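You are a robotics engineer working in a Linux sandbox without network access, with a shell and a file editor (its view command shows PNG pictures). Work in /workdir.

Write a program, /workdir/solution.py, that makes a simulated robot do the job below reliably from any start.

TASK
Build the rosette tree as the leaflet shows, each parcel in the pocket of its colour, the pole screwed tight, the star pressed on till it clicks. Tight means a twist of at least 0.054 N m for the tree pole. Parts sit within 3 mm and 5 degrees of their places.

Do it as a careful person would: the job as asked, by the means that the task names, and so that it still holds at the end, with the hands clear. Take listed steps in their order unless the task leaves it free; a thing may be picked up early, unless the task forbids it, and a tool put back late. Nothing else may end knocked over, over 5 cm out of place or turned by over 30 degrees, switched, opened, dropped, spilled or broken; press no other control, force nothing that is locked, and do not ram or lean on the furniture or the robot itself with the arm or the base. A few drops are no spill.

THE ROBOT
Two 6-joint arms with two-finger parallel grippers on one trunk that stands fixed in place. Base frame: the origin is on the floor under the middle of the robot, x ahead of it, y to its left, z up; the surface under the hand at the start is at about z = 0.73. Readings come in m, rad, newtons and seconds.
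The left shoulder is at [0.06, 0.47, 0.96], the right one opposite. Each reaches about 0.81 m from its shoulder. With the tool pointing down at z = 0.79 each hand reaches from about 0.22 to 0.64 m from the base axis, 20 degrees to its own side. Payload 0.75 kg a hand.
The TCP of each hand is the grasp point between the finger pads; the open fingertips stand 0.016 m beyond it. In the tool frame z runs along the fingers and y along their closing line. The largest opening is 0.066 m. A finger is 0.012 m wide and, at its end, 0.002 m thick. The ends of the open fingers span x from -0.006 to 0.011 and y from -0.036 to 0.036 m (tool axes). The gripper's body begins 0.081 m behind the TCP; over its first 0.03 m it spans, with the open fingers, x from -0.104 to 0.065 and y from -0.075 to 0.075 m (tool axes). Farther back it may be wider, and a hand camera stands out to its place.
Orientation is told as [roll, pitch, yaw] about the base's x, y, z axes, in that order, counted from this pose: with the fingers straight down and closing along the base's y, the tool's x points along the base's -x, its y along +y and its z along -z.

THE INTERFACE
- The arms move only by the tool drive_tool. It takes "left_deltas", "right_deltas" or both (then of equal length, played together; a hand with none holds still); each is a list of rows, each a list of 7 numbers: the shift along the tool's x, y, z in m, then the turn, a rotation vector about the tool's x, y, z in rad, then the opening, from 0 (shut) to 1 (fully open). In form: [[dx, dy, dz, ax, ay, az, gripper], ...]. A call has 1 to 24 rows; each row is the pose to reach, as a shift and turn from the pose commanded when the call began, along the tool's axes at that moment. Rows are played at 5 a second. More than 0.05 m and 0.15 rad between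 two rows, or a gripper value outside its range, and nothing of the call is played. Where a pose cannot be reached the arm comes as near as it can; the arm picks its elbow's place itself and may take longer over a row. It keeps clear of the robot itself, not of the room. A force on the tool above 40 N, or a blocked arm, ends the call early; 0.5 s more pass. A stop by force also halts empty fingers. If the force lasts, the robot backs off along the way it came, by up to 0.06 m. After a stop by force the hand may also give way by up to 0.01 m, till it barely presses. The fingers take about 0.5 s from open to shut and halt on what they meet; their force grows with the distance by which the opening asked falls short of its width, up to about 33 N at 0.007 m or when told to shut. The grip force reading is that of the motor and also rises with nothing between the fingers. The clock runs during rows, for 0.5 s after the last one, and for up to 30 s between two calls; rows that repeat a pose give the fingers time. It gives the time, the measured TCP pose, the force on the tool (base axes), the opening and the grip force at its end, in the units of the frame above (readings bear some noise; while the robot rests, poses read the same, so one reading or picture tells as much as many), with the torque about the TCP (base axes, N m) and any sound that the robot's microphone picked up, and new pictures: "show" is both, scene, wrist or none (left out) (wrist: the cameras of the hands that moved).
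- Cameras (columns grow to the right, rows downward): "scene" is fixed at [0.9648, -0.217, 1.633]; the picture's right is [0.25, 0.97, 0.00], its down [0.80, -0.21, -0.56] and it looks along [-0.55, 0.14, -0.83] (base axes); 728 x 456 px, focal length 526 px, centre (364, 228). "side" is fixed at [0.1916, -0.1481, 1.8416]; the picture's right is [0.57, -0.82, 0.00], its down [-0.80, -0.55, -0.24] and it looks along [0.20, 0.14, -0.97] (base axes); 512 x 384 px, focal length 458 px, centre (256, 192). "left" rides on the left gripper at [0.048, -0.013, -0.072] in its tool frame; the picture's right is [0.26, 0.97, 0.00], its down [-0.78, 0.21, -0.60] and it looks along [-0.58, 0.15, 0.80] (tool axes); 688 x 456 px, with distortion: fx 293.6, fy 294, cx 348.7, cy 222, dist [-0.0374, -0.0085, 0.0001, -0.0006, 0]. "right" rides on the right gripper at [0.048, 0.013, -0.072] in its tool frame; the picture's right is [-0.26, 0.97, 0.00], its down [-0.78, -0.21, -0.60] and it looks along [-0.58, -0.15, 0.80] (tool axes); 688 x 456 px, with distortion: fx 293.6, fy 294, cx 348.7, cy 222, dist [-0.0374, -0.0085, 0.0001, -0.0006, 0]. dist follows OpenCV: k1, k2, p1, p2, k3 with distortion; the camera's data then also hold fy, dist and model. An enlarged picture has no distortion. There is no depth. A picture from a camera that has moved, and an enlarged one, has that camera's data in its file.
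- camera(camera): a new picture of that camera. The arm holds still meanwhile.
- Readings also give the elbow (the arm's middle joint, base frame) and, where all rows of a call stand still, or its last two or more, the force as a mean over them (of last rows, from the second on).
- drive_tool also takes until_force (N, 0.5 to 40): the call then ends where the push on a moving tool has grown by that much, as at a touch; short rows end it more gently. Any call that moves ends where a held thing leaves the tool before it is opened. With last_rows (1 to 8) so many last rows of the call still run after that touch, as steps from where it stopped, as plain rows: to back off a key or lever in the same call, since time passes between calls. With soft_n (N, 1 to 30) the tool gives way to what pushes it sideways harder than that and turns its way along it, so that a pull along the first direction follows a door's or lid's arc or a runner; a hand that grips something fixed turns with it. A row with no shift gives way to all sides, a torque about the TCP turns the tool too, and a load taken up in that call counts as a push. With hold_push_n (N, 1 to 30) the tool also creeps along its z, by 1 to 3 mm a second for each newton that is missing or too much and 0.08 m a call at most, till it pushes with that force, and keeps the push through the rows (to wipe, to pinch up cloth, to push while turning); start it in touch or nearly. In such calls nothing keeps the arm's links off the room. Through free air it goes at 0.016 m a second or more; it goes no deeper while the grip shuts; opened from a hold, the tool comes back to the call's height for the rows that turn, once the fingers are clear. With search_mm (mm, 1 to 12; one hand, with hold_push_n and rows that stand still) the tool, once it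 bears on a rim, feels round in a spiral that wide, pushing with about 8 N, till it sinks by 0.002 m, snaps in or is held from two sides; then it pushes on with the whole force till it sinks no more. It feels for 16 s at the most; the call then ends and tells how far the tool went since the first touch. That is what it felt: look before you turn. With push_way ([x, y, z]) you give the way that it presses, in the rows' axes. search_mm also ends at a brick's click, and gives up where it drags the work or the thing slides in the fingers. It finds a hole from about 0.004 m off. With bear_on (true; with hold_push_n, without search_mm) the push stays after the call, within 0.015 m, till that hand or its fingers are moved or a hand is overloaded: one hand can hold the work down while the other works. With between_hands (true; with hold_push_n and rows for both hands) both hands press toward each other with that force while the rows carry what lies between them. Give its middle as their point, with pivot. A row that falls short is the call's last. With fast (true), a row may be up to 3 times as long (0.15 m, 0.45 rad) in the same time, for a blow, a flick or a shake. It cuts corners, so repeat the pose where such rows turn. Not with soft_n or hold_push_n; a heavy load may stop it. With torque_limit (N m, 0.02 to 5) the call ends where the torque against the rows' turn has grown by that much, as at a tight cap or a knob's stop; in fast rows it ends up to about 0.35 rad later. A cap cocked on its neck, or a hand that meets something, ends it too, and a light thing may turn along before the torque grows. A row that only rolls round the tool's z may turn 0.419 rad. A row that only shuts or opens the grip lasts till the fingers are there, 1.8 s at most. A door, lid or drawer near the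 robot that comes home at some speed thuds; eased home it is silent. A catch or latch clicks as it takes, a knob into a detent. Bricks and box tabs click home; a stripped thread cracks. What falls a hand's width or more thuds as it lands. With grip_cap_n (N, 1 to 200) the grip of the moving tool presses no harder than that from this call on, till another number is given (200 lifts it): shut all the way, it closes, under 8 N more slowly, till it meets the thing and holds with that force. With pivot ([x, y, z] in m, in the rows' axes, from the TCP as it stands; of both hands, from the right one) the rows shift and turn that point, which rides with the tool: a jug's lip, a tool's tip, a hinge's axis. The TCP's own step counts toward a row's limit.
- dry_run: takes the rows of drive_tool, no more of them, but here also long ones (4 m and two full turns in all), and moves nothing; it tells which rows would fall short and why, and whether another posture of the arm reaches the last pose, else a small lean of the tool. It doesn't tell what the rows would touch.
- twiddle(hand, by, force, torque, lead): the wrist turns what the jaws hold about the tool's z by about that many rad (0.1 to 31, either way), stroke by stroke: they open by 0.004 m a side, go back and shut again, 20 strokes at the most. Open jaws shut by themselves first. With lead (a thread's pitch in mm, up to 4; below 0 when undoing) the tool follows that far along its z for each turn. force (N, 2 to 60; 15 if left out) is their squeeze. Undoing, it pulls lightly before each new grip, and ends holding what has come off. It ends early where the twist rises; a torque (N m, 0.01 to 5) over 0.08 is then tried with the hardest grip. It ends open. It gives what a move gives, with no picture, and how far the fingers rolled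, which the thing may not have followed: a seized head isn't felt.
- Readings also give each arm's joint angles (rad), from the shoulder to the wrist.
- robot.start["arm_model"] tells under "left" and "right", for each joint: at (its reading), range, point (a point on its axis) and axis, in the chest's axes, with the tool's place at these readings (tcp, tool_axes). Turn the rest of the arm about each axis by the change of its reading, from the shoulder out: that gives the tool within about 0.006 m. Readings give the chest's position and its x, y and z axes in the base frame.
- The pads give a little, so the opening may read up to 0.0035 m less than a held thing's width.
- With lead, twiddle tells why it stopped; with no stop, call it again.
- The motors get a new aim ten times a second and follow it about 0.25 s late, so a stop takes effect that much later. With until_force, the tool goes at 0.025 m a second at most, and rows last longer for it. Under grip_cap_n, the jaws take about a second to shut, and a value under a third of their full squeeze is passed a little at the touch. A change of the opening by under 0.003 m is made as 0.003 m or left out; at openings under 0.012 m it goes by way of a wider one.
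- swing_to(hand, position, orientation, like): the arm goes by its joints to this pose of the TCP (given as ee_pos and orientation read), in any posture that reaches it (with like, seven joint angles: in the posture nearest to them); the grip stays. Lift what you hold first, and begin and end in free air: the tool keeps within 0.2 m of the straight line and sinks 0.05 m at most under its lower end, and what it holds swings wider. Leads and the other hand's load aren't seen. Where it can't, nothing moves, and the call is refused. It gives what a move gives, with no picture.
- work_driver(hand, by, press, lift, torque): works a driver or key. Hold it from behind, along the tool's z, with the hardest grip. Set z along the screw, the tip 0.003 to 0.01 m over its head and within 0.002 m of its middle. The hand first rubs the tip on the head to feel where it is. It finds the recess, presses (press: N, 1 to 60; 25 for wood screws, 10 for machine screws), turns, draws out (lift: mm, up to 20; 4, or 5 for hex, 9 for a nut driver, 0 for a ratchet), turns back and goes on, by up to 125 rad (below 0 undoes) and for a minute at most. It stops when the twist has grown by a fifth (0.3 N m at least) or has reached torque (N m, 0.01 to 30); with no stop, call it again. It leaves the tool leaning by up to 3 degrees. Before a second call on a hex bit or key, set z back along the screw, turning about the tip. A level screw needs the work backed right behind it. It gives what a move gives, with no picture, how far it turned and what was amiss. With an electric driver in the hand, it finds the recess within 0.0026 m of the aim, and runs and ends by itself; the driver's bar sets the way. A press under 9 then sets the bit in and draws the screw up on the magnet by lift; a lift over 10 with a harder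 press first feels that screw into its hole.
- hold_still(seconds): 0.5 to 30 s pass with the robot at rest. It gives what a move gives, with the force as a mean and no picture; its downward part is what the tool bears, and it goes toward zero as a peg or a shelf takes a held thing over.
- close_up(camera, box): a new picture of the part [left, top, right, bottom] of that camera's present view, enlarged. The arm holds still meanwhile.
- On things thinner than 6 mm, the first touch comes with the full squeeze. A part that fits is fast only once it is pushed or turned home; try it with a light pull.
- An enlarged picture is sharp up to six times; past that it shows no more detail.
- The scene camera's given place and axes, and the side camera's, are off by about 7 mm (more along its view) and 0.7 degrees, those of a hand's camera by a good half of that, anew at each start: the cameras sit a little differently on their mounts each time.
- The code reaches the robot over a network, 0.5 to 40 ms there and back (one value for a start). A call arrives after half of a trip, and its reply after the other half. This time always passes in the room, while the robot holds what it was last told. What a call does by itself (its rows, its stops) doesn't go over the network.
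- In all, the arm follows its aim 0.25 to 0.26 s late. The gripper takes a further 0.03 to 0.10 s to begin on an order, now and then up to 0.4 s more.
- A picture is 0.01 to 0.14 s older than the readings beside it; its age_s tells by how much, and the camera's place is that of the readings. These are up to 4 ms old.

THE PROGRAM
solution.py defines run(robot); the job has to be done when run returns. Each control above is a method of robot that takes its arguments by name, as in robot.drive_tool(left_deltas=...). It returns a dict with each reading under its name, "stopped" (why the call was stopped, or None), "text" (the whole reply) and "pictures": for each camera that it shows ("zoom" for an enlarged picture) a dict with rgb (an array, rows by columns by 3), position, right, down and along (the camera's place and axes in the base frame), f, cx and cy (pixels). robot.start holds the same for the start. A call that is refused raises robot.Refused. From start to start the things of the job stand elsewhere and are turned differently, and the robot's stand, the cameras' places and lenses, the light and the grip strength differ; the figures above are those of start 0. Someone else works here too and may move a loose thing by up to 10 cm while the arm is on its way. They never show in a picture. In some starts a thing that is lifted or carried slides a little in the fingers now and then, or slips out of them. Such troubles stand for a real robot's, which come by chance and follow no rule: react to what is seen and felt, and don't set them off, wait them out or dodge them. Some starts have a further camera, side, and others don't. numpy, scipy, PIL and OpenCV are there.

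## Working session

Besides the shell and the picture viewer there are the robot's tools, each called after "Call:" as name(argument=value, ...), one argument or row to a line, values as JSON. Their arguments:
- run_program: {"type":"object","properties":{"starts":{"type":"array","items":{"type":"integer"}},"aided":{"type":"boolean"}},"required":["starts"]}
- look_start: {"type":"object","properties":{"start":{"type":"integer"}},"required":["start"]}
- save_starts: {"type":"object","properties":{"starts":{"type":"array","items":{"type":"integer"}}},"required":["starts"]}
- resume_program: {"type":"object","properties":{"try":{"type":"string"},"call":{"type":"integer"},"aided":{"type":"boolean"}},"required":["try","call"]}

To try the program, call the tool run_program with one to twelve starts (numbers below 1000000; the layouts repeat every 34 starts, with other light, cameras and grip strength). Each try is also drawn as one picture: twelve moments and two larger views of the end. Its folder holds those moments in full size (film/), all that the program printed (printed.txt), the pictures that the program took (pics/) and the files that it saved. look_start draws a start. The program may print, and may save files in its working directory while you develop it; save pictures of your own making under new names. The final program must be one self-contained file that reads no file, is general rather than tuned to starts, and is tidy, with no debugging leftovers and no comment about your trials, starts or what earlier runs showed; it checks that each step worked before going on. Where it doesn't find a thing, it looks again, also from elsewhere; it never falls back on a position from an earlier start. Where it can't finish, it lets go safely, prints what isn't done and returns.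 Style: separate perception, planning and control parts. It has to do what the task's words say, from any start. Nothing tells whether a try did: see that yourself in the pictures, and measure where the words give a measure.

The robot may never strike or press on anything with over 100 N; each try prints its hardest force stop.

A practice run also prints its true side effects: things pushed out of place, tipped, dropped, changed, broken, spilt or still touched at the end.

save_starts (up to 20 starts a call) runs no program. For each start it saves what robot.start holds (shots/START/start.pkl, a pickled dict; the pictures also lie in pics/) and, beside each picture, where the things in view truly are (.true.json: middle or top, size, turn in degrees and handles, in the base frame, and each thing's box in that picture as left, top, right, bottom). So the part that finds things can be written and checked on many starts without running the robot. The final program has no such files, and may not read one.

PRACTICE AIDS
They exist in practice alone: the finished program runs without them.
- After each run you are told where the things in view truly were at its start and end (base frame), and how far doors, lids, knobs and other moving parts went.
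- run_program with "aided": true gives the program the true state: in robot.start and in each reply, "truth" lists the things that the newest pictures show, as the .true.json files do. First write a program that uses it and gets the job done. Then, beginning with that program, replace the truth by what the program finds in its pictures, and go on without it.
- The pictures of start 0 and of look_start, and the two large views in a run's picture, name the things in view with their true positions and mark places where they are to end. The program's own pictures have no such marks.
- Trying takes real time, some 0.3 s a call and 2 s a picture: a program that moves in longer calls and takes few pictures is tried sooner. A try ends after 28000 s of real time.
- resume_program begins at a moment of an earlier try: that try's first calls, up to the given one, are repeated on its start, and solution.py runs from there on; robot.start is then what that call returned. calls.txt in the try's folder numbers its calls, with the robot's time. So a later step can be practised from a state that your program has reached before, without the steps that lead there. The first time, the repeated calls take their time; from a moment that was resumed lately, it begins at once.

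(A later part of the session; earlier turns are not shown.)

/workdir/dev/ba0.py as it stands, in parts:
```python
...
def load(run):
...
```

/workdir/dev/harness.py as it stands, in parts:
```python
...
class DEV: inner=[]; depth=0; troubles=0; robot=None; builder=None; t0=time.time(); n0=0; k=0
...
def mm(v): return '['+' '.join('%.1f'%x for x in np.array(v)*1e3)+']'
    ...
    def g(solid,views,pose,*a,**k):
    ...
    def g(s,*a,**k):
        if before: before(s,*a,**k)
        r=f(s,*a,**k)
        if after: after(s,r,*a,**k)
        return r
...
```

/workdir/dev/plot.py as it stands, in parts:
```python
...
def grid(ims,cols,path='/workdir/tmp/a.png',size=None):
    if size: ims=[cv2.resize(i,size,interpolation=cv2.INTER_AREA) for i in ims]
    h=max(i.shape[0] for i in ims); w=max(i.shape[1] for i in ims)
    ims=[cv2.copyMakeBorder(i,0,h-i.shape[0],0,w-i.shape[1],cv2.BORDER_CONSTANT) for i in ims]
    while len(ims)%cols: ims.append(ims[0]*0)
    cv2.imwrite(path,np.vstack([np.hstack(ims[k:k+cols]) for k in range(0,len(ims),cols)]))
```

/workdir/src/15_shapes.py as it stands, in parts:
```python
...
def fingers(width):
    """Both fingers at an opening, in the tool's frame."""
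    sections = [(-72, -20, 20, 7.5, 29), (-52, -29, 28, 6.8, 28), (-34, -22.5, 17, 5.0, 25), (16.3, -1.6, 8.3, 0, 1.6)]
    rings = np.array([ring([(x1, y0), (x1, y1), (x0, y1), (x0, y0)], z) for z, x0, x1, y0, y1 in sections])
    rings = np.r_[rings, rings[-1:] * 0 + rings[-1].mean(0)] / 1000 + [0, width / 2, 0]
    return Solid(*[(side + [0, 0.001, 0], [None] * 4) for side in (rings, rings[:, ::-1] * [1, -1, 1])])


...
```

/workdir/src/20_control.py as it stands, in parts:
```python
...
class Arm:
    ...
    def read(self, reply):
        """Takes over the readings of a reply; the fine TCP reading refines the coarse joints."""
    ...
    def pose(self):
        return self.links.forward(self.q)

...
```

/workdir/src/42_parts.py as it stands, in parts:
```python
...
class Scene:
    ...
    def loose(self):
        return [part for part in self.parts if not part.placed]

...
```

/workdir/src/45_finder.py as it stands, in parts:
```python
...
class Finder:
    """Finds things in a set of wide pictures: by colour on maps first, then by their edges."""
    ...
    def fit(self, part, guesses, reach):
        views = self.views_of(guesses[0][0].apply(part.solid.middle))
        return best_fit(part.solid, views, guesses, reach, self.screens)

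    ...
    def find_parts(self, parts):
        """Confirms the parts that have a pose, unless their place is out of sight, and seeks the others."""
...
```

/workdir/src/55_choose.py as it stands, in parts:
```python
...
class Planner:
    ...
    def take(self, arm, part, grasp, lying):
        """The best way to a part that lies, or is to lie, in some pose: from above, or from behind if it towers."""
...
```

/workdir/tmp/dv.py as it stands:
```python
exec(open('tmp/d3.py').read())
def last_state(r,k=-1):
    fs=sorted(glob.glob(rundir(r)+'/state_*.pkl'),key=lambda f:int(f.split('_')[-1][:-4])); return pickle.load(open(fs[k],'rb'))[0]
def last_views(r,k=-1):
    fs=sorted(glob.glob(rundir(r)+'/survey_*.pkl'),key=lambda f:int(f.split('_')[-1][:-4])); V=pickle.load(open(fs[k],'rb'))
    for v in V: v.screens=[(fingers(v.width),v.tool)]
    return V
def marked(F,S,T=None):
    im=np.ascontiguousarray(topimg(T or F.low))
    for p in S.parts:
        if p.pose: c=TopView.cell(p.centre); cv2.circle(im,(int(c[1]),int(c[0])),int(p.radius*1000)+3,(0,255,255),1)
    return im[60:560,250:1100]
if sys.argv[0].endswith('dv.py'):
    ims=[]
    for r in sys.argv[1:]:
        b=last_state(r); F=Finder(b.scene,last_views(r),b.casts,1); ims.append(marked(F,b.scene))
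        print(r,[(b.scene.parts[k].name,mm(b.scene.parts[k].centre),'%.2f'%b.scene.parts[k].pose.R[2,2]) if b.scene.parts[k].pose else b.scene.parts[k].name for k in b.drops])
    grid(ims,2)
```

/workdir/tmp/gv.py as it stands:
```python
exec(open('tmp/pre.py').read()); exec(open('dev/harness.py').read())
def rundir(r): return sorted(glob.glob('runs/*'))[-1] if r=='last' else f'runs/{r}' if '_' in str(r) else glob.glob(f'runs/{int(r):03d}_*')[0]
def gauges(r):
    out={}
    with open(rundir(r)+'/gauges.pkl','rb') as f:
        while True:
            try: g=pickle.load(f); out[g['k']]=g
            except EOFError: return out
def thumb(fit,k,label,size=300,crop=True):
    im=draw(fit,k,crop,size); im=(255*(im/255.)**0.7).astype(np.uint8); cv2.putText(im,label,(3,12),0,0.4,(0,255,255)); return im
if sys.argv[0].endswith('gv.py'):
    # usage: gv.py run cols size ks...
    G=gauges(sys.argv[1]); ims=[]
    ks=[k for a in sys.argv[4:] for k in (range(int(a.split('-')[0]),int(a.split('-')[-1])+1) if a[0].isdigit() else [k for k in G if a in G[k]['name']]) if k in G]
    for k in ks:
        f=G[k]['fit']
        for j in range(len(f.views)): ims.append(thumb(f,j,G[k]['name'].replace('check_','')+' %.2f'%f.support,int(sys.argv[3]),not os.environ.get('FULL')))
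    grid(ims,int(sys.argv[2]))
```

Call:
run_program(
  starts=[140,147,152,154],
)

```text
start 140: the program ran to its end; ended at 3241 s after 2636 calls; force stops 0; side effects: tr rosette broken; picture: runs/061_start140/film.png
truly, at the start (base frame, m): red toy parcel middle [0.278, -0.178, 0.751], turned -133.0 degrees; blue toy parcel middle [0.282, -0.124, 0.751], turned 13.0 degrees; red toy parcel middle [0.378, -0.165, 0.751], turned -109.0 degrees; blue toy parcel middle [0.321, -0.228, 0.751], turned 67.0 degrees; tree trunk middle [0.63, 0.119, 0.764], turned 156.0 degrees; giant green rosette middle [0.532, 0.102, 0.751], turned -90.0 degrees; red spacer bead middle [0.298, 0.171, 0.744], turned -7.0 degrees; huge cream rosette middle [0.564, -0.487, 0.751], turned -60.0 degrees; red spacer bead middle [0.366, 0.246, 0.735], turned 133.0 degrees; large green rosette middle [0.442, -0.317, 0.75], turned -90.0 degrees; red spacer bead middle [0.35, 0.047, 0.744], turned 17.0 degrees; medium cream rosette middle [0.442, -0.01, 0.75], turned -90.0 degrees; red spacer bead middle [0.325, -0.112, 0.744], turned 172.0 degrees; small green rosette middle [0.299, -0.425, 0.75], turned -74.0 degrees; red spacer bead middle [0.367, -0.037, 0.744], turned 31.0 degrees; little cream rosette middle [0.373, 0.136, 0.749], turned 147.0 degrees
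truly, at the end (base frame, m): red toy parcel middle [0.438, -0.123, 0.765], turned -91.0 degrees; blue toy parcel middle [0.508, -0.125, 0.765], turned -91.0 degrees; red toy parcel middle [0.507, -0.195, 0.765], turned 89.0 degrees; blue toy parcel middle [0.437, -0.194, 0.765], turned 89.0 degrees; tree trunk middle [0.472, -0.159, 0.786], turned 68.0 degrees; giant green rosette middle [0.472, -0.16, 0.814], turned -157.0 degrees; red spacer bead middle [0.472, -0.16, 0.881], turned -114.0 degrees; huge cream rosette middle [0.473, -0.159, 0.839], turned -84.0 degrees; red spacer bead middle [0.366, 0.246, 0.735], turned 133.0 degrees; large green rosette middle [0.473, -0.159, 0.864], turned -114.0 degrees; red spacer bead middle [0.472, -0.159, 0.831], turned -67.0 degrees; medium cream rosette middle [0.473, -0.159, 0.89], turned -89.0 degrees; red spacer bead middle [0.473, -0.159, 0.856], turned 110.0 degrees; small green rosette middle [0.473, -0.31, 0.746], turned -101.0 degrees; red spacer bead middle [0.473, -0.159, 0.906], turned 22.0 degrees; little cream rosette middle [0.373, 0.136, 0.749], turned 147.0 degrees
Setback: DROPPED red parcel.
Setback: DROPPED wood pole.
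#792 ['heard: thud']
Setback: DROPPED brown trunk.
#999 ['heard: thud']
Setback: DROPPED giant green rosette.
#1298 ['heard: thud']
Setback: DROPPED red bead.
Setback: DROPPED small green rosette.
Setback: the small green rosette is not in the hand.
Setback: the small green rosette is not where it was seen.
Setback: the small green rosette is not where it was seen.
Setback: the small green rosette is not where it was seen.
Setback: the small green rosette is not where it was seen.
Setback: the small green rosette is not where it was seen.
Setback: the small green rosette is not where it was seen.
ABORT
calls 2623 real 4097s

start 147: the program ran to its end; ended at 3598 s after 2902 calls; force stops 1, the hardest at 40 N; side effects: tr rosette broken; picture: runs/061_start147/film.png
truly, at the start (base frame, m): red toy parcel middle [0.307, -0.022, 0.751], turned 82.0 degrees; blue toy parcel middle [0.366, 0.05, 0.751], turned -135.0 degrees; red toy parcel middle [0.507, 0.083, 0.751], turned -26.0 degrees; blue toy parcel middle [0.359, -0.054, 0.751], turned 130.0 degrees; tree trunk middle [0.562, 0.115, 0.764], turned -136.0 degrees; giant green rosette middle [0.637, 0.317, 0.751], turned -112.0 degrees; red spacer bead middle [0.322, 0.29, 0.744], turned 147.0 degrees; huge cream rosette middle [0.572, -0.349, 0.751], turned -60.0 degrees; red spacer bead middle [0.528, 0.196, 0.744], turned 49.0 degrees; large green rosette middle [0.492, -0.167, 0.75], turned -90.0 degrees; red spacer bead middle [0.416, 0.261, 0.744], turned -80.0 degrees; medium cream rosette middle [0.438, 0.375, 0.746], turned -178.0 degrees; red spacer bead middle [0.413, 0.081, 0.744], turned -95.0 degrees; small green rosette middle [0.424, -0.371, 0.747], turned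 -156.0 degrees; red spacer bead middle [0.434, -0.015, 0.744], turned -159.0 degrees; little cream rosette middle [0.397, 0.166, 0.749], turned -1.0 degrees
truly, at the end (base frame, m): red toy parcel middle [0.557, -0.046, 0.765], turned 89.0 degrees; blue toy parcel middle [0.56, 0.025, 0.765], turned -91.0 degrees; red toy parcel middle [0.488, 0.026, 0.765], turned -1.0 degrees; blue toy parcel middle [0.487, -0.045, 0.765], turned 179.0 degrees; tree trunk middle [0.523, -0.01, 0.786], turned -98.0 degrees; giant green rosette middle [0.523, -0.009, 0.814], turned -95.0 degrees; red spacer bead middle [0.523, -0.01, 0.831], turned 130.0 degrees; huge cream rosette middle [0.523, -0.01, 0.839], turned -37.0 degrees; red spacer bead middle [0.523, -0.01, 0.93], turned -20.0 degrees; large green rosette middle [0.523, -0.01, 0.864], turned -72.0 degrees; medium cream rosette middle [0.523, -0.01, 0.889], turned 127.0 degrees; red spacer bead middle [0.523, -0.009, 0.955], turned -143.0 degrees; small green rosette middle [0.523, -0.01, 0.914], turned -143.0 degrees; red spacer bead middle [0.523, -0.01, 0.905], turned -124.0 degrees; little cream rosette middle [0.523, -0.01, 0.94], turned -7.0 degrees; tiny green rosette middle [0.409, -0.233, 0.747], turned 89.0 degrees
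Setback: DROPPED blue parcel.
Setback: DROPPED wood pole.
#792 ['heard: thud']
Setback: DROPPED brown trunk.
#972 ['heard: thud']
Setback: DROPPED giant green rosette.
#1395 ['heard: thud']
Setback: DROPPED red bead.
#1657 ['heard: thud, thud']
Setback: DROPPED red bead.
#2126 ['heard: thud']
Setback: DROPPED tiny green rosette.
Setback: the tiny green rosette has shifted.
Setback: the right arm did not get there: stopped in row 2 (right hand): the force on the tool passed its limit at 40 N (the readings are from after the stop); the commanded pose is now the measured one.
Setback: the tiny green rosette is not where it was seen.
Setback: the tiny green rosette is not where it was seen.
Setback: the tiny green rosette is not where it was seen.
Setback: the tiny green rosette is not where it was seen.
Setback: the tiny green rosette is not where it was seen.
ABORT
calls 2891 real 4824s

start 152: the program ran to its end; ended at 1997 s after 1811 calls; force stops 0; side effects: none; picture: runs/061_start152/film.png
truly, at the start (base frame, m): red toy parcel middle [0.297, -0.091, 0.751], turned -99.0 degrees; blue toy parcel middle [0.355, -0.017, 0.751], turned -114.0 degrees; red toy parcel middle [0.297, -0.028, 0.751], turned -85.0 degrees; blue toy parcel middle [0.357, -0.266, 0.751], turned -91.0 degrees; tree trunk middle [0.557, 0.04, 0.764], turned -90.0 degrees; giant green rosette middle [0.532, 0.202, 0.751], turned -90.0 degrees; red spacer bead middle [0.417, 0.339, 0.735], turned 95.0 degrees; huge cream rosette middle [0.547, -0.411, 0.75], turned 6.0 degrees; red spacer bead middle [0.263, 0.102, 0.744], turned 139.0 degrees; large green rosette middle [0.442, -0.217, 0.75], turned -90.0 degrees; red spacer bead middle [0.281, 0.309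, 0.735], turned 30.0 degrees; medium cream rosette middle [0.364, 0.084, 0.75], turned 72.0 degrees; red spacer bead middle [0.241, -0.013, 0.741], turned -146.0 degrees; small green rosette middle [0.408, -0.374, 0.75], turned 24.0 degrees; red spacer bead middle [0.362, -0.06, 0.744], turned -90.0 degrees; little cream rosette middle [0.375, 0.247, 0.749], turned 5.0 degrees
truly, at the end (base frame, m): red toy parcel middle [0.508, -0.095, 0.765], turned -90.0 degrees; blue toy parcel middle [0.436, -0.097, 0.765], turned -180.0 degrees; red toy parcel middle [0.386, -0.079, 0.755], turned 160.0 degrees; blue toy parcel middle [0.508, -0.024, 0.765], turned -180.0 degrees; tree trunk middle [0.557, 0.04, 0.764], turned -90.0 degrees; giant green rosette middle [0.532, 0.202, 0.751], turned -90.0 degrees; huge cream rosette middle [0.547, -0.411, 0.75], turned 6.0 degrees; red spacer bead middle [0.263, 0.102, 0.744], turned 139.0 degrees; large green rosette middle [0.442, -0.217, 0.75], turned -90.0 degrees; red spacer bead middle [0.281, 0.309, 0.735], turned 30.0 degrees; medium cream rosette middle [0.364, 0.084, 0.75], turned 72.0 degrees; red spacer bead middle [0.241, -0.013, 0.741], turned -146.0 degrees; small green rosette middle [0.408, -0.374, 0.75], turned 24.0 degrees; red spacer bead middle [0.362, -0.06, 0.744], turned -90.0 degrees; little cream rosette middle [0.375, 0.247, 0.749], turned 5.0 degrees; red spacer bead middle [0.254, -0.121, 0.744], turned -70.0 degrees
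Setback: DROPPED red parcel.
Setback: there is no way to bring the red parcel.
Setback: there is no way to bring the red parcel.
Setback: there is no way to bring the red parcel.
Setback: there is no way to bring the red parcel.
Setback: there is no way to bring the red parcel.
Setback: there is no way to bring the red parcel.
Setback: there is no way to bring the red parcel.
Setback: there is no way to bring the red parcel.
Setback: there is no way to bring the red parcel.
Setback: there is no way to bring the red parcel.
Setback: there is no way to bring the red parcel.
Setback: there is no way to bring the red parcel.
Setback: there is no way to bring the red parcel.
Setback: there is no way to bring the red parcel.
Setback: there is no way to bring the red parcel.
Setback: there is no way to bring the red parcel.
Setback: there is no way to bring the red parcel.
Not done (there is no way to bring the red parcel); not in place: red parcel, wood pole, brown trunk, giant green rosette, red bead, huge cream rosette, red bead, large green rosette, red bead, medium cream rosette, red bead, small green rosette, red bead, little cream rosette, red bead, tiny green rosette, gold star
calls 1810 real 2364s

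start 154: the program ran to its end; ended at 2707 s after 2182 calls; force stops 16, the hardest at 40 N; side effects: tr rosette is still touched; picture: runs/061_start154/film.png
truly, at the start (base frame, m): red toy parcel middle [0.354, -0.067, 0.751], turned -88.0 degrees; blue toy parcel middle [0.42, 0.133, 0.751], turned 157.0 degrees; red toy parcel middle [0.376, 0.042, 0.751], turned -147.0 degrees; blue toy parcel middle [0.458, -0.041, 0.751], turned 131.0 degrees; tree trunk middle [0.625, 0.15, 0.764], turned 154.0 degrees; giant green rosette middle [0.718, 0.347, 0.751], turned 161.0 degrees; red spacer bead middle [0.419, 0.304, 0.744], turned -75.0 degrees; huge cream rosette middle [0.638, -0.302, 0.751], turned -2.0 degrees; red spacer bead middle [0.459, 0.26, 0.744], turned -50.0 degrees; large green rosette middle [0.542, -0.117, 0.75], turned -90.0 degrees; red spacer bead middle [0.567, 0.369, 0.744], turned -82.0 degrees; medium cream rosette middle [0.54, 0.282, 0.75], turned 78.0 degrees; red spacer bead middle [0.364, 0.127, 0.744], turned 170.0 degrees; small green rosette middle [0.491, -0.336, 0.746], turned -178.0 degrees; red spacer bead middle [0.478, 0.068, 0.744], turned -60.0 degrees; little cream rosette middle [0.432, 0.446, 0.74], turned -126.0 degrees
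truly, at the end (base frame, m): red toy parcel middle [0.561, 0.091, 0.765], turned -176.0 degrees; blue toy parcel middle [0.632, 0.096, 0.765], turned -86.0 degrees; red toy parcel middle [0.638, 0.025, 0.765], turned -86.0 degrees; blue toy parcel middle [0.567, 0.021, 0.765], turned 94.0 degrees; tree trunk middle [0.6, 0.058, 0.786], turned 145.0 degrees; giant green rosette middle [0.6, 0.059, 0.814], turned 106.0 degrees; red spacer bead middle [0.6, 0.059, 0.831], turned -80.0 degrees; huge cream rosette middle [0.6, 0.058, 0.839], turned 32.0 degrees; large green rosette middle [0.6, 0.058, 0.864], turned -123.0 degrees; red spacer bead middle [0.599, 0.059, 0.88], turned -81.0 degrees; medium cream rosette middle [0.599, 0.059, 0.889], turned 102.0 degrees; red spacer bead middle [0.527, 0.08, 0.75], turned 123.0 degrees; small green rosette middle [0.668, -0.07, 0.754], turned 23.0 degrees; red spacer bead middle [0.503, 0.081, 0.744], turned -53.0 degrees; little cream rosette middle [0.432, 0.446, 0.74], turned -126.0 degrees; red spacer bead middle [0.599, 0.059, 0.905], turned -82.0 degrees
nk.
#1608 ['heard: thud, thud']
Setback: DROPPED red bead.
#1928 ['heard: thud']
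Setback: DROPPED small green rosette.
Setback: the small green rosette has shifted.
Setback: the fingers do not get round the small green rosette.
Setback: the right arm did not get there: stopped in row 5 (right hand): the force on the tool passed its limit at 40 N (the readings are from after the stop); the commanded pose is now the measured one.
Setback: the right arm did not get there: stopped in row 3 (right hand): the force on the tool passed its limit at 40 N (the readings are from after the stop); the commanded pose is now the measured one.
Setback: the right arm did not get there: stopped in row 5 (right hand): the force on the tool passed its limit at 40 N (the readings are from after the stop); the commanded pose is now the measured one.
Setback: the right arm did not get there: stopped in row 2 (right hand): the force on the tool passed its limit at 40 N (the readings are from after the stop); the commanded pose is now the measured one.
Setback: the right arm did not get there: stopped in row 5 (right hand): the force on the tool passed its limit at 40 N (the readings are from after the stop); the commanded pose is now the measured one.
Setback: the right arm did not get there: stopped in row 5 (right hand): the force on the tool passed its limit at 40 N (the readings are from after the stop); the commanded pose is now the measured one.
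Setback: the right arm did not get there: stopped in row 5 (right hand): the force on the tool passed its limit at 40 N (the readings are from after the stop); the commanded pose is now the measured one.
Setback: the right arm did not get there: stopped in row 5 (right hand): the force on the tool passed its limit at 40 N (the readings are from after the stop); the commanded pose is now the measured one.
Setback: the right arm did not get there: stopped in row 3 (right hand): the force on the tool passed its limit at 40 N (the readings are from after the stop); the commanded pose is now the measured one.
Setback: the right arm did not get there: stopped in row 3 (right hand): the force on the tool passed its limit at 40 N (the readings are from after the stop); the commanded pose is now the measured one.
Setback: the right arm did not get there: stopped in row 5 (right hand): the force on the tool passed its limit at 40 N (the readings are from after the stop); the commanded pose is now the measured one.
ABORT
calls 2170 real 3246s
```

```bash
cd /workdir; for s in 140 147 152 154; do echo == $s; grep -E "ERRAND|TROUBLE|SURVEY|DROP|check_lying|tinted|grip" runs/061_start$s/log.txt | tac | awk '{print} /DROP /{exit}' | tac | cut -c1-150 | head -26; done
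```

```text
== 140
#1724 2561s DROP small green rosette [442.3 -208.8 1018.2]
#1724 2561s TROUBLE DROPPED small green rosette
#1734 2580s    g172 check_lying small_green_rosette n2 sup 0.26 d [-7.8 -1.5 5.0] [17.5 -1.1 7.0]
#1734 2580s TROUBLE the small green rosette is not where it was seen
#1741 2590s    g173 check_lying small_green_rosette n2 sup 0.34 d [1.5 -6.0 2.5] [9.0 14.1 0.4]
#1741 2590s TROUBLE the small green rosette is not where it was seen
#1838 2723s SURVEY missing: []
#1838 2726s ERRAND small green rosette right lean 0.92 cost 0.1 at [452.8 -310.9 731.8] 
#1843 2747s    g174 check_lying small_green_rosette n1 sup 0.66 d [0.3 0.9 1.1] [0.8 -1.0 1.8]
#1843 2747s       tinted 0.81
#1848 2763s    g175 check_lying small_green_rosette n2 sup 0.46 d [0.6 -0.1 -0.5] [-0.1 -0.3 -0.1]
#1848 2763s       tinted 0.62
#1858 2846s    grip 0.0 0.0
#1858 2846s TROUBLE the small green rosette is not in the hand
#1870 2876s    g176 check_lying small_green_rosette n2 sup 0.30 d [7.1 -12.7 16.3] [15.5 7.5 -3.5]
#1870 2876s TROUBLE the small green rosette is not where it was seen
#1877 2885s    g177 check_lying small_green_rosette n2 sup 0.18 d [-7.0 3.8 -3.4] [-6.2 7.2 -0.2]
#1877 2885s TROUBLE the small green rosette is not where it was seen
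#1968 3004s SURVEY missing: []
#1968 3007s ERRAND small green rosette right lean 0.92 cost 0.1 at [451.9 -315.5 725.6] 
#1973 3029s    g178 check_lying small_green_rosette n1 sup 0.52 d [0.1 0.7 0.9] [-0.6 -0.4 2.4]
#1973 3030s       tinted 0.79
#1978 3047s    g179 check_lying small_green_rosette n2 sup 0.35 d [0.0 -0.0 -0.0] [-0.0 -0.0 1.1]
#1978 3047s TROUBLE the small green rosette is not where it was seen
#1989 3081s    g180 check_lying small_green_rosette n2 sup 0.24 d [-0.1 -10.7 17.1] [11.7 -10.6 -0.9]
#1989 3081s TROUBLE the small green rosette is not where it was seen
== 147
#2126 3531s DROP tiny green rosette [482.8 -61.9 1021.0]
#2126 3531s TROUBLE DROPPED tiny green rosette
#2137 3546s    g208 check_lying tiny_green_rosette n2 sup 0.44 d [6.9 -7.0 1.9] [0.8 13.6 5.8]
#2137 3546s       tinted 0.04
#2137 3546s TROUBLE the tiny green rosette is not where it was seen
#2145 3557s    g209 check_lying tiny_green_rosette n2 sup 0.39 d [0.8 -9.3 -5.8] [0.1 16.8 0.8]
#2145 3557s       tinted 0.00
#2145 3557s TROUBLE the tiny green rosette is not where it was seen
#2239 3686s SURVEY missing: []
#2239 3686s ERRAND tiny green rosette right lean 0.78 cost 0.0 at [387.3 -215.5 741.7] 
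#2244 3706s    g210 check_lying tiny_green_rosette n1 sup 0.95 d [0.7 2.5 0.2] [-16.2 -41.9 -21.5]
#2244 3706s       tinted 0.58
#2244 3706s TROUBLE the tiny green rosette has shifted
#2244 3706s ERRAND tiny green rosette right lean 0.78 cost 0.1 at [400.5 -219.3 744.7] 
#2248 3710s    g211 check_lying tiny_green_rosette n1 sup 0.66 d [-0.6 -0.8 -1.0] [-1.7 0.1 3.4]
#2248 3710s       tinted 0.26
#2253 3731s    g212 check_lying tiny_green_rosette n2 sup 0.43 d [0.1 -0.3 0.3] [-1.3 -0.3 1.2]
#2253 3731s       tinted 0.26
#2261 3834s TROUBLE the right arm did not get there: stopped in row 2 (right hand): the force on the tool passed its limit at 40 N (the readings are f
#2262 3848s ERRAND tiny green rosette right lean 0.92 cost 0.2 at [399.9 -220.1 744.0] 
#2266 3853s    g213 check_lying tiny_green_rosette n1 sup 0.19 d [0.2 -10.3 2.0] [-4.0 -19.9 -7.5]
#2266 3853s TROUBLE the tiny green rosette is not where it was seen
#2276 3865s    g214 check_lying tiny_green_rosette n2 sup 0.28 d [8.9 -6.5 12.5] [-4.8 10.1 3.4]
#2276 3865s TROUBLE the tiny green rosette is not where it was seen
#2283 3876s    g215 check_lying tiny_green_rosette n2 sup 0.15 d [0.5 6.0 -4.2] [8.2 -9.2 -0.7]
#2283 3876s TROUBLE the tiny green rosette is not where it was seen
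== 152
#151 181s DROP red parcel [374.8 -40.1 815.8]
#151 181s TROUBLE DROPPED red parcel
#162 202s    g10 check_lying red_parcel n2 sup 0.25 d [-1.3 -3.1 -1.9] [0.7 -2.5 4.0]
#162 202s TROUBLE the red parcel is not where it was seen
#260 300s SURVEY missing: ['red parcel']
#260 308s ERRAND red parcel right lean 0.35 cost 0.2 at [306.0 -88.7 748.6] 
#265 323s    g11 check_lying red_parcel n1 sup 0.96 d [-0.9 0.4 1.2] [-0.0 0.0 -0.2]
#265 323s       tinted 0.49
#270 327s    g12 check_lying red_parcel n2 sup 0.94 d [-0.1 0.1 0.3] [-0.1 -0.0 -0.0]
#270 328s       tinted 0.39
#276 332s    grip 0.0252 7.8
#298 353s    g17 check_lying red_parcel n1 sup 1.00 d [-0.7 0.2 -0.4] [-0.5 0.2 -0.1]
#298 353s       tinted 0.42
#298 354s ERRAND blue parcel right lean 0.35 cost 0.1 at [361.7 -14.6 752.7] 
#302 358s    g18 check_lying blue_parcel n1 sup 0.98 d [1.4 0.6 -2.8] [-0.1 0.0 -0.2]
#302 358s       tinted 0.44
#307 362s    g19 check_lying blue_parcel n2 sup 0.98 d [-0.0 0.0 -0.1] [-0.0 0.0 -0.0]
#307 363s       tinted 0.36
#317 370s    grip 0.0253 5.2
#338 392s    g24 check_lying blue_parcel n1 sup 0.96 d [-0.8 -0.3 1.0] [-0.3 -0.0 -0.1]
#338 392s       tinted 0.36
#338 392s TROUBLE there is no way to bring the red parcel
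#438 487s SURVEY missing: []
#438 506s TROUBLE there is no way to bring the red parcel
#520 614s SURVEY missing: []
#520 632s TROUBLE there is no way to bring the red parcel
== 154
#1928 2882s DROP small green rosette [562.1 18.0 1021.7]
#1928 2882s TROUBLE DROPPED small green rosette
#1941 2894s    g199 check_lying small_green_rosette n2 sup 0.17 d [-0.8 0.7 0.3] [0.0 -1.8 0.5]
#1941 2894s TROUBLE the small green rosette is not where it was seen
#1949 2903s    g200 check_lying small_green_rosette n2 sup 0.38 d [-5.0 -3.7 -4.9] [18.2 17.7 0.1]
#1949 2903s       tinted 0.01
#1949 2903s TROUBLE the small green rosette is not where it was seen
#2049 2963s SURVEY missing: []
#2049 2967s ERRAND small green rosette right lean 1.05 cost 1.4 at [620.5 -99.6 743.5] 
#2054 2977s    g201 check_lying small_green_rosette n1 sup 0.74 d [0.3 0.6 -4.2] [16.4 -24.1 11.5]
#2054 2977s       tinted 0.79
#2054 2977s TROUBLE the small green rosette has shifted
#2054 2977s ERRAND small green rosette right lean 0.65 cost 4.7 at [627.1 -93.7 741.5] spot [367.5 35.5 761.3]
#2058 2981s    g202 check_lying small_green_rosette n1 sup 0.83 d [-0.4 0.2 -0.9] [-1.1 -0.5 -1.3]
#2058 2981s       tinted 0.75
#2063 2993s    g203 check_lying small_green_rosette n2 sup 0.65 d [-0.2 -2.0 0.6] [-0.8 -1.0 6.4]
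#2063 2993s       tinted 0.75
#2071 3028s TROUBLE the fingers do not get round the small green rosette
#2072 3031s ERRAND small green rosette right lean 0.65 cost 4.7 at [626.4 -95.3 741.2] spot [367.5 35.5 761.3]
#2076 3035s    g204 check_lying small_green_rosette n1 sup 0.78 d [1.8 2.7 -0.4] [0.3 -1.0 -1.9]
#2076 3035s       tinted 0.64
#2079 3043s TROUBLE the right arm did not get there: stopped in row 5 (right hand): the force on the tool passed its limit at 40 N (the readings are f
#2080 3046s ERRAND small green rosette right lean 0.1 cost 4.9 at [628.6 -92.8 740.9] spot [367.5 -9.5 761.3]
#2084 3050s    g205 check_lying small_green_rosette n1 sup 0.87 d [4.0 1.3 1.1] [0.7 1.3 1.3]
#2084 3050s       tinted 0.71
#2087 3056s TROUBLE the right arm did not get there: stopped in row 3 (right hand): the force on the tool passed its limit at 40 N (the readings are f
```

```bash
cd /workdir && python3 tmp/gm.py 5 300 061_start140:174,175f,178 061_start147:210,211,212f 061_start154:201,202,203f,205; cp tmp/a.png tmp/b.png; cat tmp/gm.py; ls runs/061_start152/pics | tail -3;  ls runs/061_start152/film
```

```text
exec(open('tmp/gv.py').read())
# usage: gm.py cols size run:k,k,k ...
ims=[]
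for a in sys.argv[3:]:
    r,ks=a.split(':'); G=gauges(r)
    for k in ks.split(','):
        full=k.endswith('f'); k=int(k.rstrip('f')); f=G[k]['fit']
        for j in range(len(f.views)): ims.append(thumb(f,j,r[-2:]+' '+G[k]['name'].replace('check_','')+' %.2f'%f.support,int(sys.argv[2]),not full))
grid(ims,int(sys.argv[1]))
995_right.png
998_right.json
998_right.png
00_0s.png
01_46s.png
02_114s.png
03_159s.png
04_252s.png
05_418s.png
06_686s.png
07_900s.png
08_1112s.png
09_1325s.png
10_1630s.png
11_1997s.png
```

View /workdir/tmp/b.png

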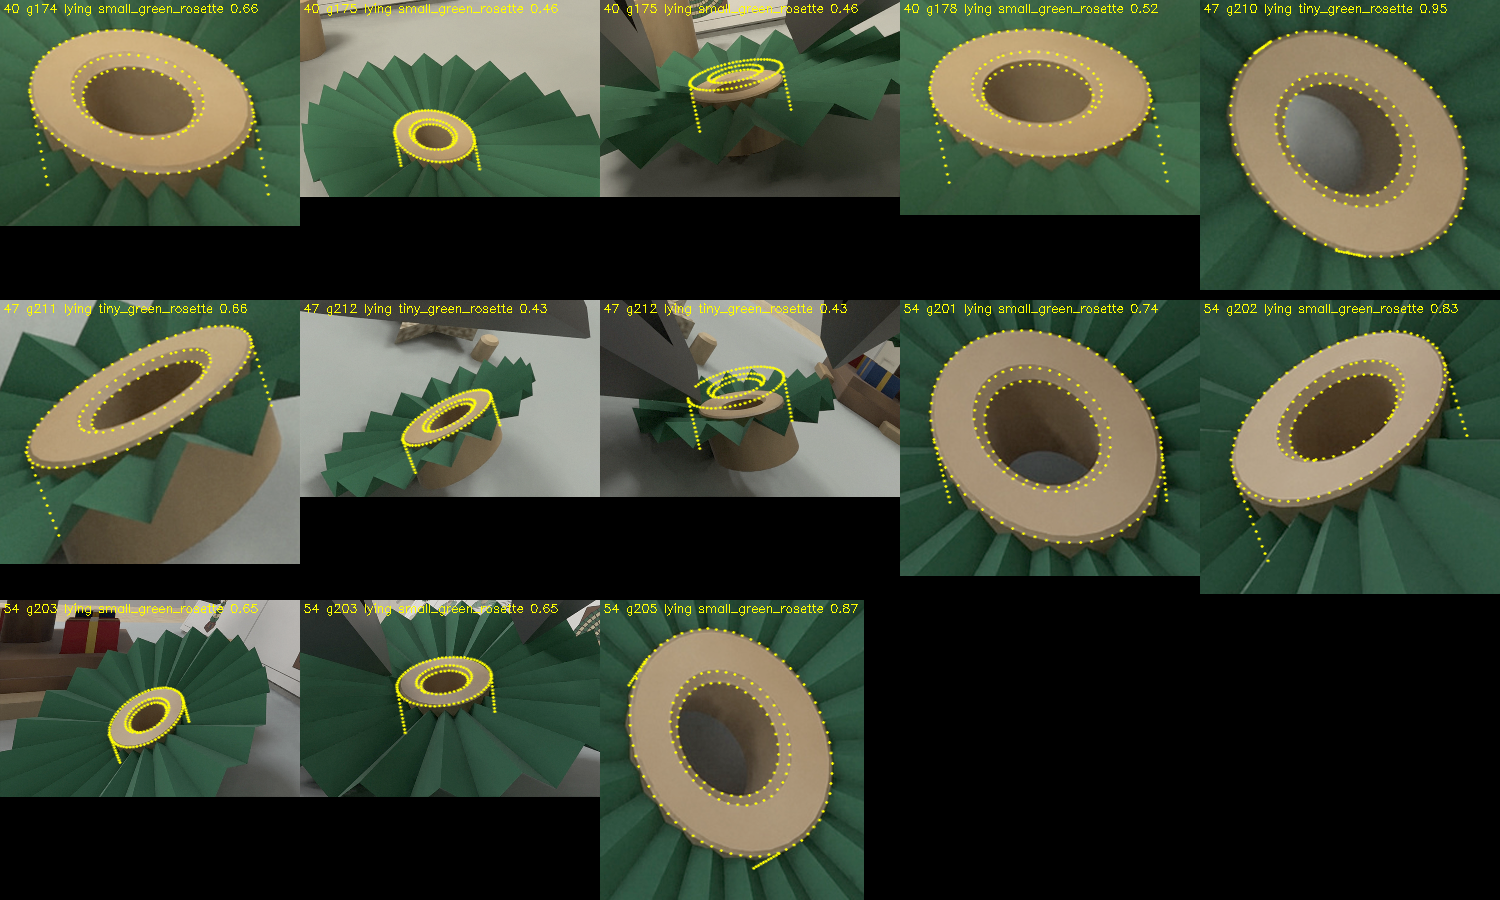

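```bash
cd /workdir && ls -d runs/0[45]*_start* | wc -l; for d in runs/04[0-9]_start* runs/05[0-5]_start*; do [ -f $d/log.txt ] || continue; n=$(grep -c ERRAND $d/log.txt); s=$(grep -E "TROUBLE.*(not in the hand|left the tool|slipped)" $d/log.txt | sed 's/.*TROUBLE the //; s/ is not in the hand//' | tr '\n' ','); th=$(grep -c thud $d/printed.txt); echo "$(basename $d) errands $n thuds $th $s"; done | awk '$3>=10'; cat src/50_plan.py; grep -n "def tool_axes" -A6 src/10_geometry.py; python3 -c "
import pickle; s=pickle.load(open('shots/0/start.pkl','rb')); print([j['range'] for j in s['arm_model']['left']['joints']])"
```

```text
73
040_start1 errands 17 thuds 0 
040_start5 errands 12 thuds 0 
041_start11 errands 20 thuds 0 
041_start3 errands 20 thuds 0 
041_start4 errands 17 thuds 0 
042_start5 errands 14 thuds 0 red bead,
042_start7 errands 20 thuds 0 little cream rosette,
042_start9 errands 11 thuds 0 
043_start4 errands 24 thuds 0 small green rosette,
043_start5 errands 22 thuds 0 
043_start6 errands 10 thuds 0 
043_start7 errands 23 thuds 0 
043_start9 errands 20 thuds 0 
048_start1 errands 19 thuds 0 red parcel,
048_start10 errands 21 thuds 0 
048_start11 errands 20 thuds 0 
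048_start12 errands 22 thuds 0 
048_start13 errands 22 thuds 0 
048_start14 errands 20 thuds 0 
048_start36 errands 21 thuds 0 
048_start39 errands 22 thuds 0 
048_start52 errands 21 thuds 0 
048_start6 errands 23 thuds 0 
049_start1 errands 21 thuds 0 
049_start12 errands 22 thuds 0 
049_start14 errands 20 thuds 0 
049_start52 errands 20 thuds 0 
054_start18 errands 21 thuds 0 
054_start4 errands 23 thuds 0 
054_start6 errands 23 thuds 1 giant green rosette,gold star,
054_start7 errands 24 thuds 0 
055_start70 errands 21 thuds 0 
055_start71 errands 29 thuds 0 gold star,
055_start76 errands 23 thuds 1 huge cream rosette,tiny green rosette,
055_start77 errands 20 thuds 0 
055_start81 errands 22 thuds 0 
055_start83 errands 22 thuds 0 
055_start84 errands 22 thuds 0 tiny green rosette,
055_start85 errands 23 thuds 1 
055_start87 errands 20 thuds 0 
# =============================================================================================
# Planning: free room and routes
# =============================================================================================

class Room:
    """Blocks to keep clear of, each given with its frame."""

    def __init__(self, blocks):
        poses = [frame @ middle for frame, (middle, _, _) in blocks]
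        self.R, self.p = np.array([pose.R for pose in poses]), np.array([pose.p for pose in poses])
        self.half, self.corner = (np.array([shape[k] for _, shape in blocks]) for k in (1, 2))

    def distances(self, points, which=slice(None)):
        corner = self.corner[which, None]
        x, y, z = np.moveaxis(np.abs((points - self.p[which, None]) @ self.R[which]) - self.half[which, None], 2, 0)
        x, y = x + corner, y + corner
        side = np.hypot(np.maximum(x, 0), np.maximum(y, 0)) + np.minimum(np.maximum(x, y), 0) - corner
        return np.hypot(np.maximum(side, 0), np.maximum(z, 0)) + np.minimum(np.maximum(side, z), 0)

    def clearance(self, balls):
        """The least distance of any ball, given as place and radius, from any block."""
        rough = (self.distances(balls[::17, :3]) - balls[::17, 3]).min(1)
        return (self.distances(balls[:, :3], rough < rough.min() + 0.035) - balls[:, 3]).min()


class Figure:
    """An arm's hand at some opening, with its load, as balls that grow with their distance from the fingertips."""

    def __init__(self, arm, opening, loaded=False):
        self.arm = arm
        points = [arm.body_points, fingers(opening).cloud(0.006)]
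        if loaded and arm.part:
            points.append(arm.hold.apply(arm.part.solid.cloud(0.009)))
        points = np.concatenate(points)
        self.balls = np.c_[points, 0.035 * np.maximum(np.linalg.norm(points - [0, 0, 0.012], axis=1) - 0.025, 0)]

    def at(self, q):
        elbow, wrist, tool, _ = self.arm.links.chain(q)
        forearm = np.c_[np.linspace(wrist, elbow, 18), np.full(18, 0.04)]
        return np.r_[forearm, np.c_[tool.apply(self.balls[:, :3]), self.balls[:, 3]]]


def arm_blocks(arm, q):
    """An arm as an obstacle for the other one."""
    elbow, wrist, tool, _ = arm.links.chain(q)
    return [(tool, block(35, 60, -75, 17, 25)), (tool @ Pose(None, [-0.024, 0, 0]), block(90, 75, -230, -70, 30)),
            (Pose(rot_between(UP, unit(elbow - wrist)), wrist), drum(45, -30, 330))]


def joint_runs(links, poses):
    """The joint angles along some poses, for each posture of the wrist that gets through them all."""
    for roll in (0.0, np.pi):
        run = [np.full(6, roll)]
        for pose in poses:
            run.append(links.inverse(pose, run[-1]))
            if run[-1] is None:
                return
        run = np.array(run[1:])
        if links.within_limits(run) and (np.abs(np.diff(run, axis=0)) < 1).all():
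            yield run


def posture_cost(links, run):
    """Grows as the arm nears its full stretch, the shoulder its stop or the wrist its straight pose."""
    stretch = np.linalg.norm(np.array([links.chain(q)[1] for q in run]) - links.shoulder, axis=1).max()
    bend = np.abs(run[:, 4]).min() * (np.ptp(np.sign(run[:, 4])) == 0)
    if stretch > 0.598 or bend < 0.12:
        return np.inf
    stoop = run[:, 1].max() - links.limits[1, 1]
    strains = np.array([(stretch - 0.56) / 0.022, (0.5 - bend) / 0.2, stoop / 0.04 + 2])
    return (np.maximum(strains, 0) ** 2).sum() + 0.05 * (run[0, 3] ** 2 + run[0, 5] ** 2)


def detours(links, q):
    """Postures round about one: with the tool drawn back or put forth, aside and up, and with the arm folded."""
    tool, axes = links.forward(q), np.array([-level(q[0]), level(q[0] + np.pi / 2), UP])
    shifts = itertools.product((-0.06, 0, 0.06, 0.16), (-0.05, 0, 0.05), (0, 0.04, 0.1, 0.2))
    postures = [links.inverse(tool.shifted(np.array(shift) @ axes), q) for shift in shifts]
    postures.append(np.r_[q[0], -0.55, 1.7, q[3:]])
    return [q for q in postures if q is not None and links.within_limits(q)]


def route(figure, room, start, goal, brink=-np.inf, margin=0.02):
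    """Joint waypoints from one posture to another that keep clear of the room, by a smaller margin if need be.

    Where it can be done, the tool stays beyond x = `brink`, or makes for there.
    """
    links, lever = figure.arm.links, np.array([0.6, 0.6, 0.45, 0.2, 0.3, 0.13])
    ends = [(q, room.clearance(figure.at(q)), links.forward(q).p[0]) for q in (start, goal)]

    def length(a, b):
        return np.linalg.norm((b - a) * lever, axis=-1)

    def spare(q):
        need = min(margin, *(min(clear, 0.7 * clear) - 0.001 + 0.12 * length(q, end) for end, clear, _ in ends))
        nearest = min(brink, *(ahead - 0.01 + 0.15 * length(q, end) for end, _, ahead in ends))
        return min(room.clearance(figure.at(q)) - need, links.forward(q).p[0] - nearest)

    def free(a, b):
        gone, whole = 0.0, length(a, b)
        while gone < whole:
            left = spare(a + (b - a) * gone / whole)
            if left < 0:
                return False
            gone += max(0.006, 0.6 * left)
        return True

    if free(start, goal):
        return [goal]
    stops = np.array([start, goal] + [q for q in detours(links, start) + detours(links, goal) if spare(q) > 0])
    costs, tried = length(stops[:, None], stops) + 0.05, set()
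    while True:
        total, before = dijkstra(costs, indices=1, return_predecessors=True)
        if np.isinf(total[0]):
            if margin < 0.005:
                raise Trouble(f"no free route for the {figure.arm.side} arm")
            return route(figure, room, start, goal, margin=margin if np.isfinite(brink) else margin / 2.2)
        way = [0]
        while way[-1] != 1:
            way.append(before[way[-1]])
        for i, j in set(zip(way, way[1:])) - tried:
            tried.add((i, j))
            if not free(stops[i], stops[j]):
                costs[i, j] = costs[j, i] = np.inf
        if np.isfinite(costs[way[:-1], way[1:]]).all():
            return stops[way[1:]]
50:def tool_axes(heading, lean):
51-    """Tool axes with a level closing line, the fingers leaning from straight down to `heading`."""
52-    return rot_z(heading) @ rot_y(-lean) @ TOOL_DOWN
53-
54-
55-class Pose:
56-    """A rigid transform with the rotation R and the position p."""Traceback (most recent call last):
  File "<string>", line 2, in <module>
    import pickle; s=pickle.load(open('shots/0/start.pkl','rb')); print([j['range'] for j in s['arm_model']['left']['joints']])
                                                                                             ~~~~~~~~~~~~~~~~~~~~~~^^^^^^^^^^
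KeyError: 'joints'
```

```bash
cd /workdir && cat > tmp/t.py <<'E'
exec(open('tmp/dv.py').read())
r='061_start152'; b=last_state(r); S=b.scene; ims=[]
for c in (438,520):
    V=pickle.load(open(rundir(r)+f'/survey_{c}.pkl','rb'))
    for v in V: v.screens=[(fingers(v.width),v.tool)]
    F=Finder(S,V,b.casts,2); p=[p for p in S.loose() if p.kind=='parcel'][0]; p.pose=None
    F.find_parts(S.loose())
    print(p.pose and (mm(p.centre),p.pose.R.round(2)), mm(S.base.p))
    f=F.fit(p,[(p.pose,p.spread)],0.001); print(f.support)
    ims+=[thumb(f,j,'%.2f'%f.support,300) for j in range(4)]
    for arm in b.arms.values(): print(arm.side,[(g.lean,round(t.cost,1)) for g in p.grasps if (t:=b.planner.take(arm,p,g,p.pose))][:8])
grid(ims,4)
E
OMP_NUM_THREADS=1 python3 tmp/t.py; grep -E "ERRAND|TROUBLE" runs/061_start154/log.txt | tail -28 | cut -c1-130; grep -A3 -E "^(2078|2079|2080|2086|2087) " runs/061_start154/calls.log | cut -c1-200 | head -20
```

```text
('[392.6 -76.3 758.0]', array([[-0.35, -0.86,  0.36],
       [-0.94,  0.33, -0.12],
       [-0.01, -0.38, -0.92]])) [481.1 -56.9 760.7]
0.6281413220838433
left []
right []
('[392.1 -75.9 751.9]', array([[ 0.38, -0.93,  0.  ],
       [ 0.93,  0.38,  0.  ],
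       [-0.  , -0.  ,  1.  ]])) [481.1 -56.9 760.7]
0.353008914847629
left [(0.35, np.float64(3.3)), (0.35, np.float64(5.5)), (0.35, np.float64(7.2)), (0.35, np.float64(7.2)), (0.35, np.float64(16.9)), (0.35, np.float64(11.8)), (0.35, np.float64(19.1)), (0.35, np.float64(3.6))]
right [(0.35, np.float64(1.0)), (0.35, np.float64(3.3)), (0.35, np.float64(1.5)), (0.35, np.float64(6.4)), (0.35, np.float64(1.9)), (0.35, np.float64(10.4)), (0.35, np.float64(3.8)), (0.35, np.float64(1.5))]
#2049 2967s ERRAND small green rosette right lean 1.05 cost 1.4 at [620.5 -99.6 743.5] 
#2054 2977s TROUBLE the small green rosette has shifted
#2054 2977s ERRAND small green rosette right lean 0.65 cost 4.7 at [627.1 -93.7 741.5] spot [367.5 35.5 761.3]
#2071 3028s TROUBLE the fingers do not get round the small green rosette
#2072 3031s ERRAND small green rosette right lean 0.65 cost 4.7 at [626.4 -95.3 741.2] spot [367.5 35.5 761.3]
#2079 3043s TROUBLE the right arm did not get there: stopped in row 5 (right hand): the force on the tool passed its limit at 40 N
#2080 3046s ERRAND small green rosette right lean 0.1 cost 4.9 at [628.6 -92.8 740.9] spot [367.5 -9.5 761.3]
#2087 3056s TROUBLE the right arm did not get there: stopped in row 3 (right hand): the force on the tool passed its limit at 40 N
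#2088 3060s ERRAND small green rosette right lean 0.3 cost 4.9 at [632.1 -91.2 741.9] spot [367.5 -9.5 761.3]
#2095 3071s TROUBLE the right arm did not get there: stopped in row 5 (right hand): the force on the tool passed its limit at 40 N
#2096 3077s ERRAND small green rosette right lean 0.1 cost 4.9 at [635.3 -89.9 742.2] spot [367.5 -9.5 761.3]
#2104 3090s TROUBLE the right arm did not get there: stopped in row 2 (right hand): the force on the tool passed its limit at 40 N
#2105 3095s ERRAND small green rosette right lean 0.3 cost 5.3 at [638.1 -86.8 741.5] spot [367.5 -9.5 761.3]
#2112 3106s TROUBLE the right arm did not get there: stopped in row 5 (right hand): the force on the tool passed its limit at 40 N
#2113 3111s ERRAND small green rosette right lean 0.5 cost 5.9 at [643.9 -83.7 742.9] spot [367.5 -9.5 761.3]
#2121 3125s TROUBLE the right arm did not get there: stopped in row 5 (right hand): the force on the tool passed its limit at 40 N
#2122 3128s ERRAND small green rosette right lean 0.5 cost 6.3 at [646.2 -81.5 740.8] spot [367.5 -9.5 761.3]
#2129 3139s TROUBLE the right arm did not get there: stopped in row 5 (right hand): the force on the tool passed its limit at 40 N
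#2130 3142s ERRAND small green rosette right lean -0.15 cost 6.7 at [649.0 -80.5 740.6] spot [367.5 -54.5 761.3]
#2137 3153s TROUBLE the right arm did not get there: stopped in row 5 (right hand): the force on the tool passed its limit at 40 N
#2138 3158s ERRAND small green rosette right lean -0.15 cost 7.9 at [654.8 -83.0 740.7] spot [367.5 -54.5 761.3]
#2146 3168s TROUBLE the right arm did not get there: stopped in row 3 (right hand): the force on the tool passed its limit at 40 N
#2147 3181s ERRAND small green rosette right lean 0.3 cost 12.6 at [656.8 -79.0 741.0] spot [367.5 35.5 761.3]
#2154 3195s TROUBLE the right arm did not get there: stopped in row 3 (right hand): the force on the tool passed its limit at 40 N
#2155 3207s ERRAND small green rosette right lean 0.5 cost 15.6 at [655.8 -75.8 742.0] spot [367.5 80.5 761.3]
#2162 3221s TROUBLE the right arm did not get there: stopped in row 5 (right hand): the force on the tool passed its limit at 40 N
#2163 3234s ERRAND small green rosette right lean 0.5 cost 35.7 at [659.4 -74.1 742.3] spot [367.5 80.5 761.3]
#2170 3246s TROUBLE the right arm did not get there: stopped in row 3 (right hand): the force on the tool passed its limit at 40 N
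```

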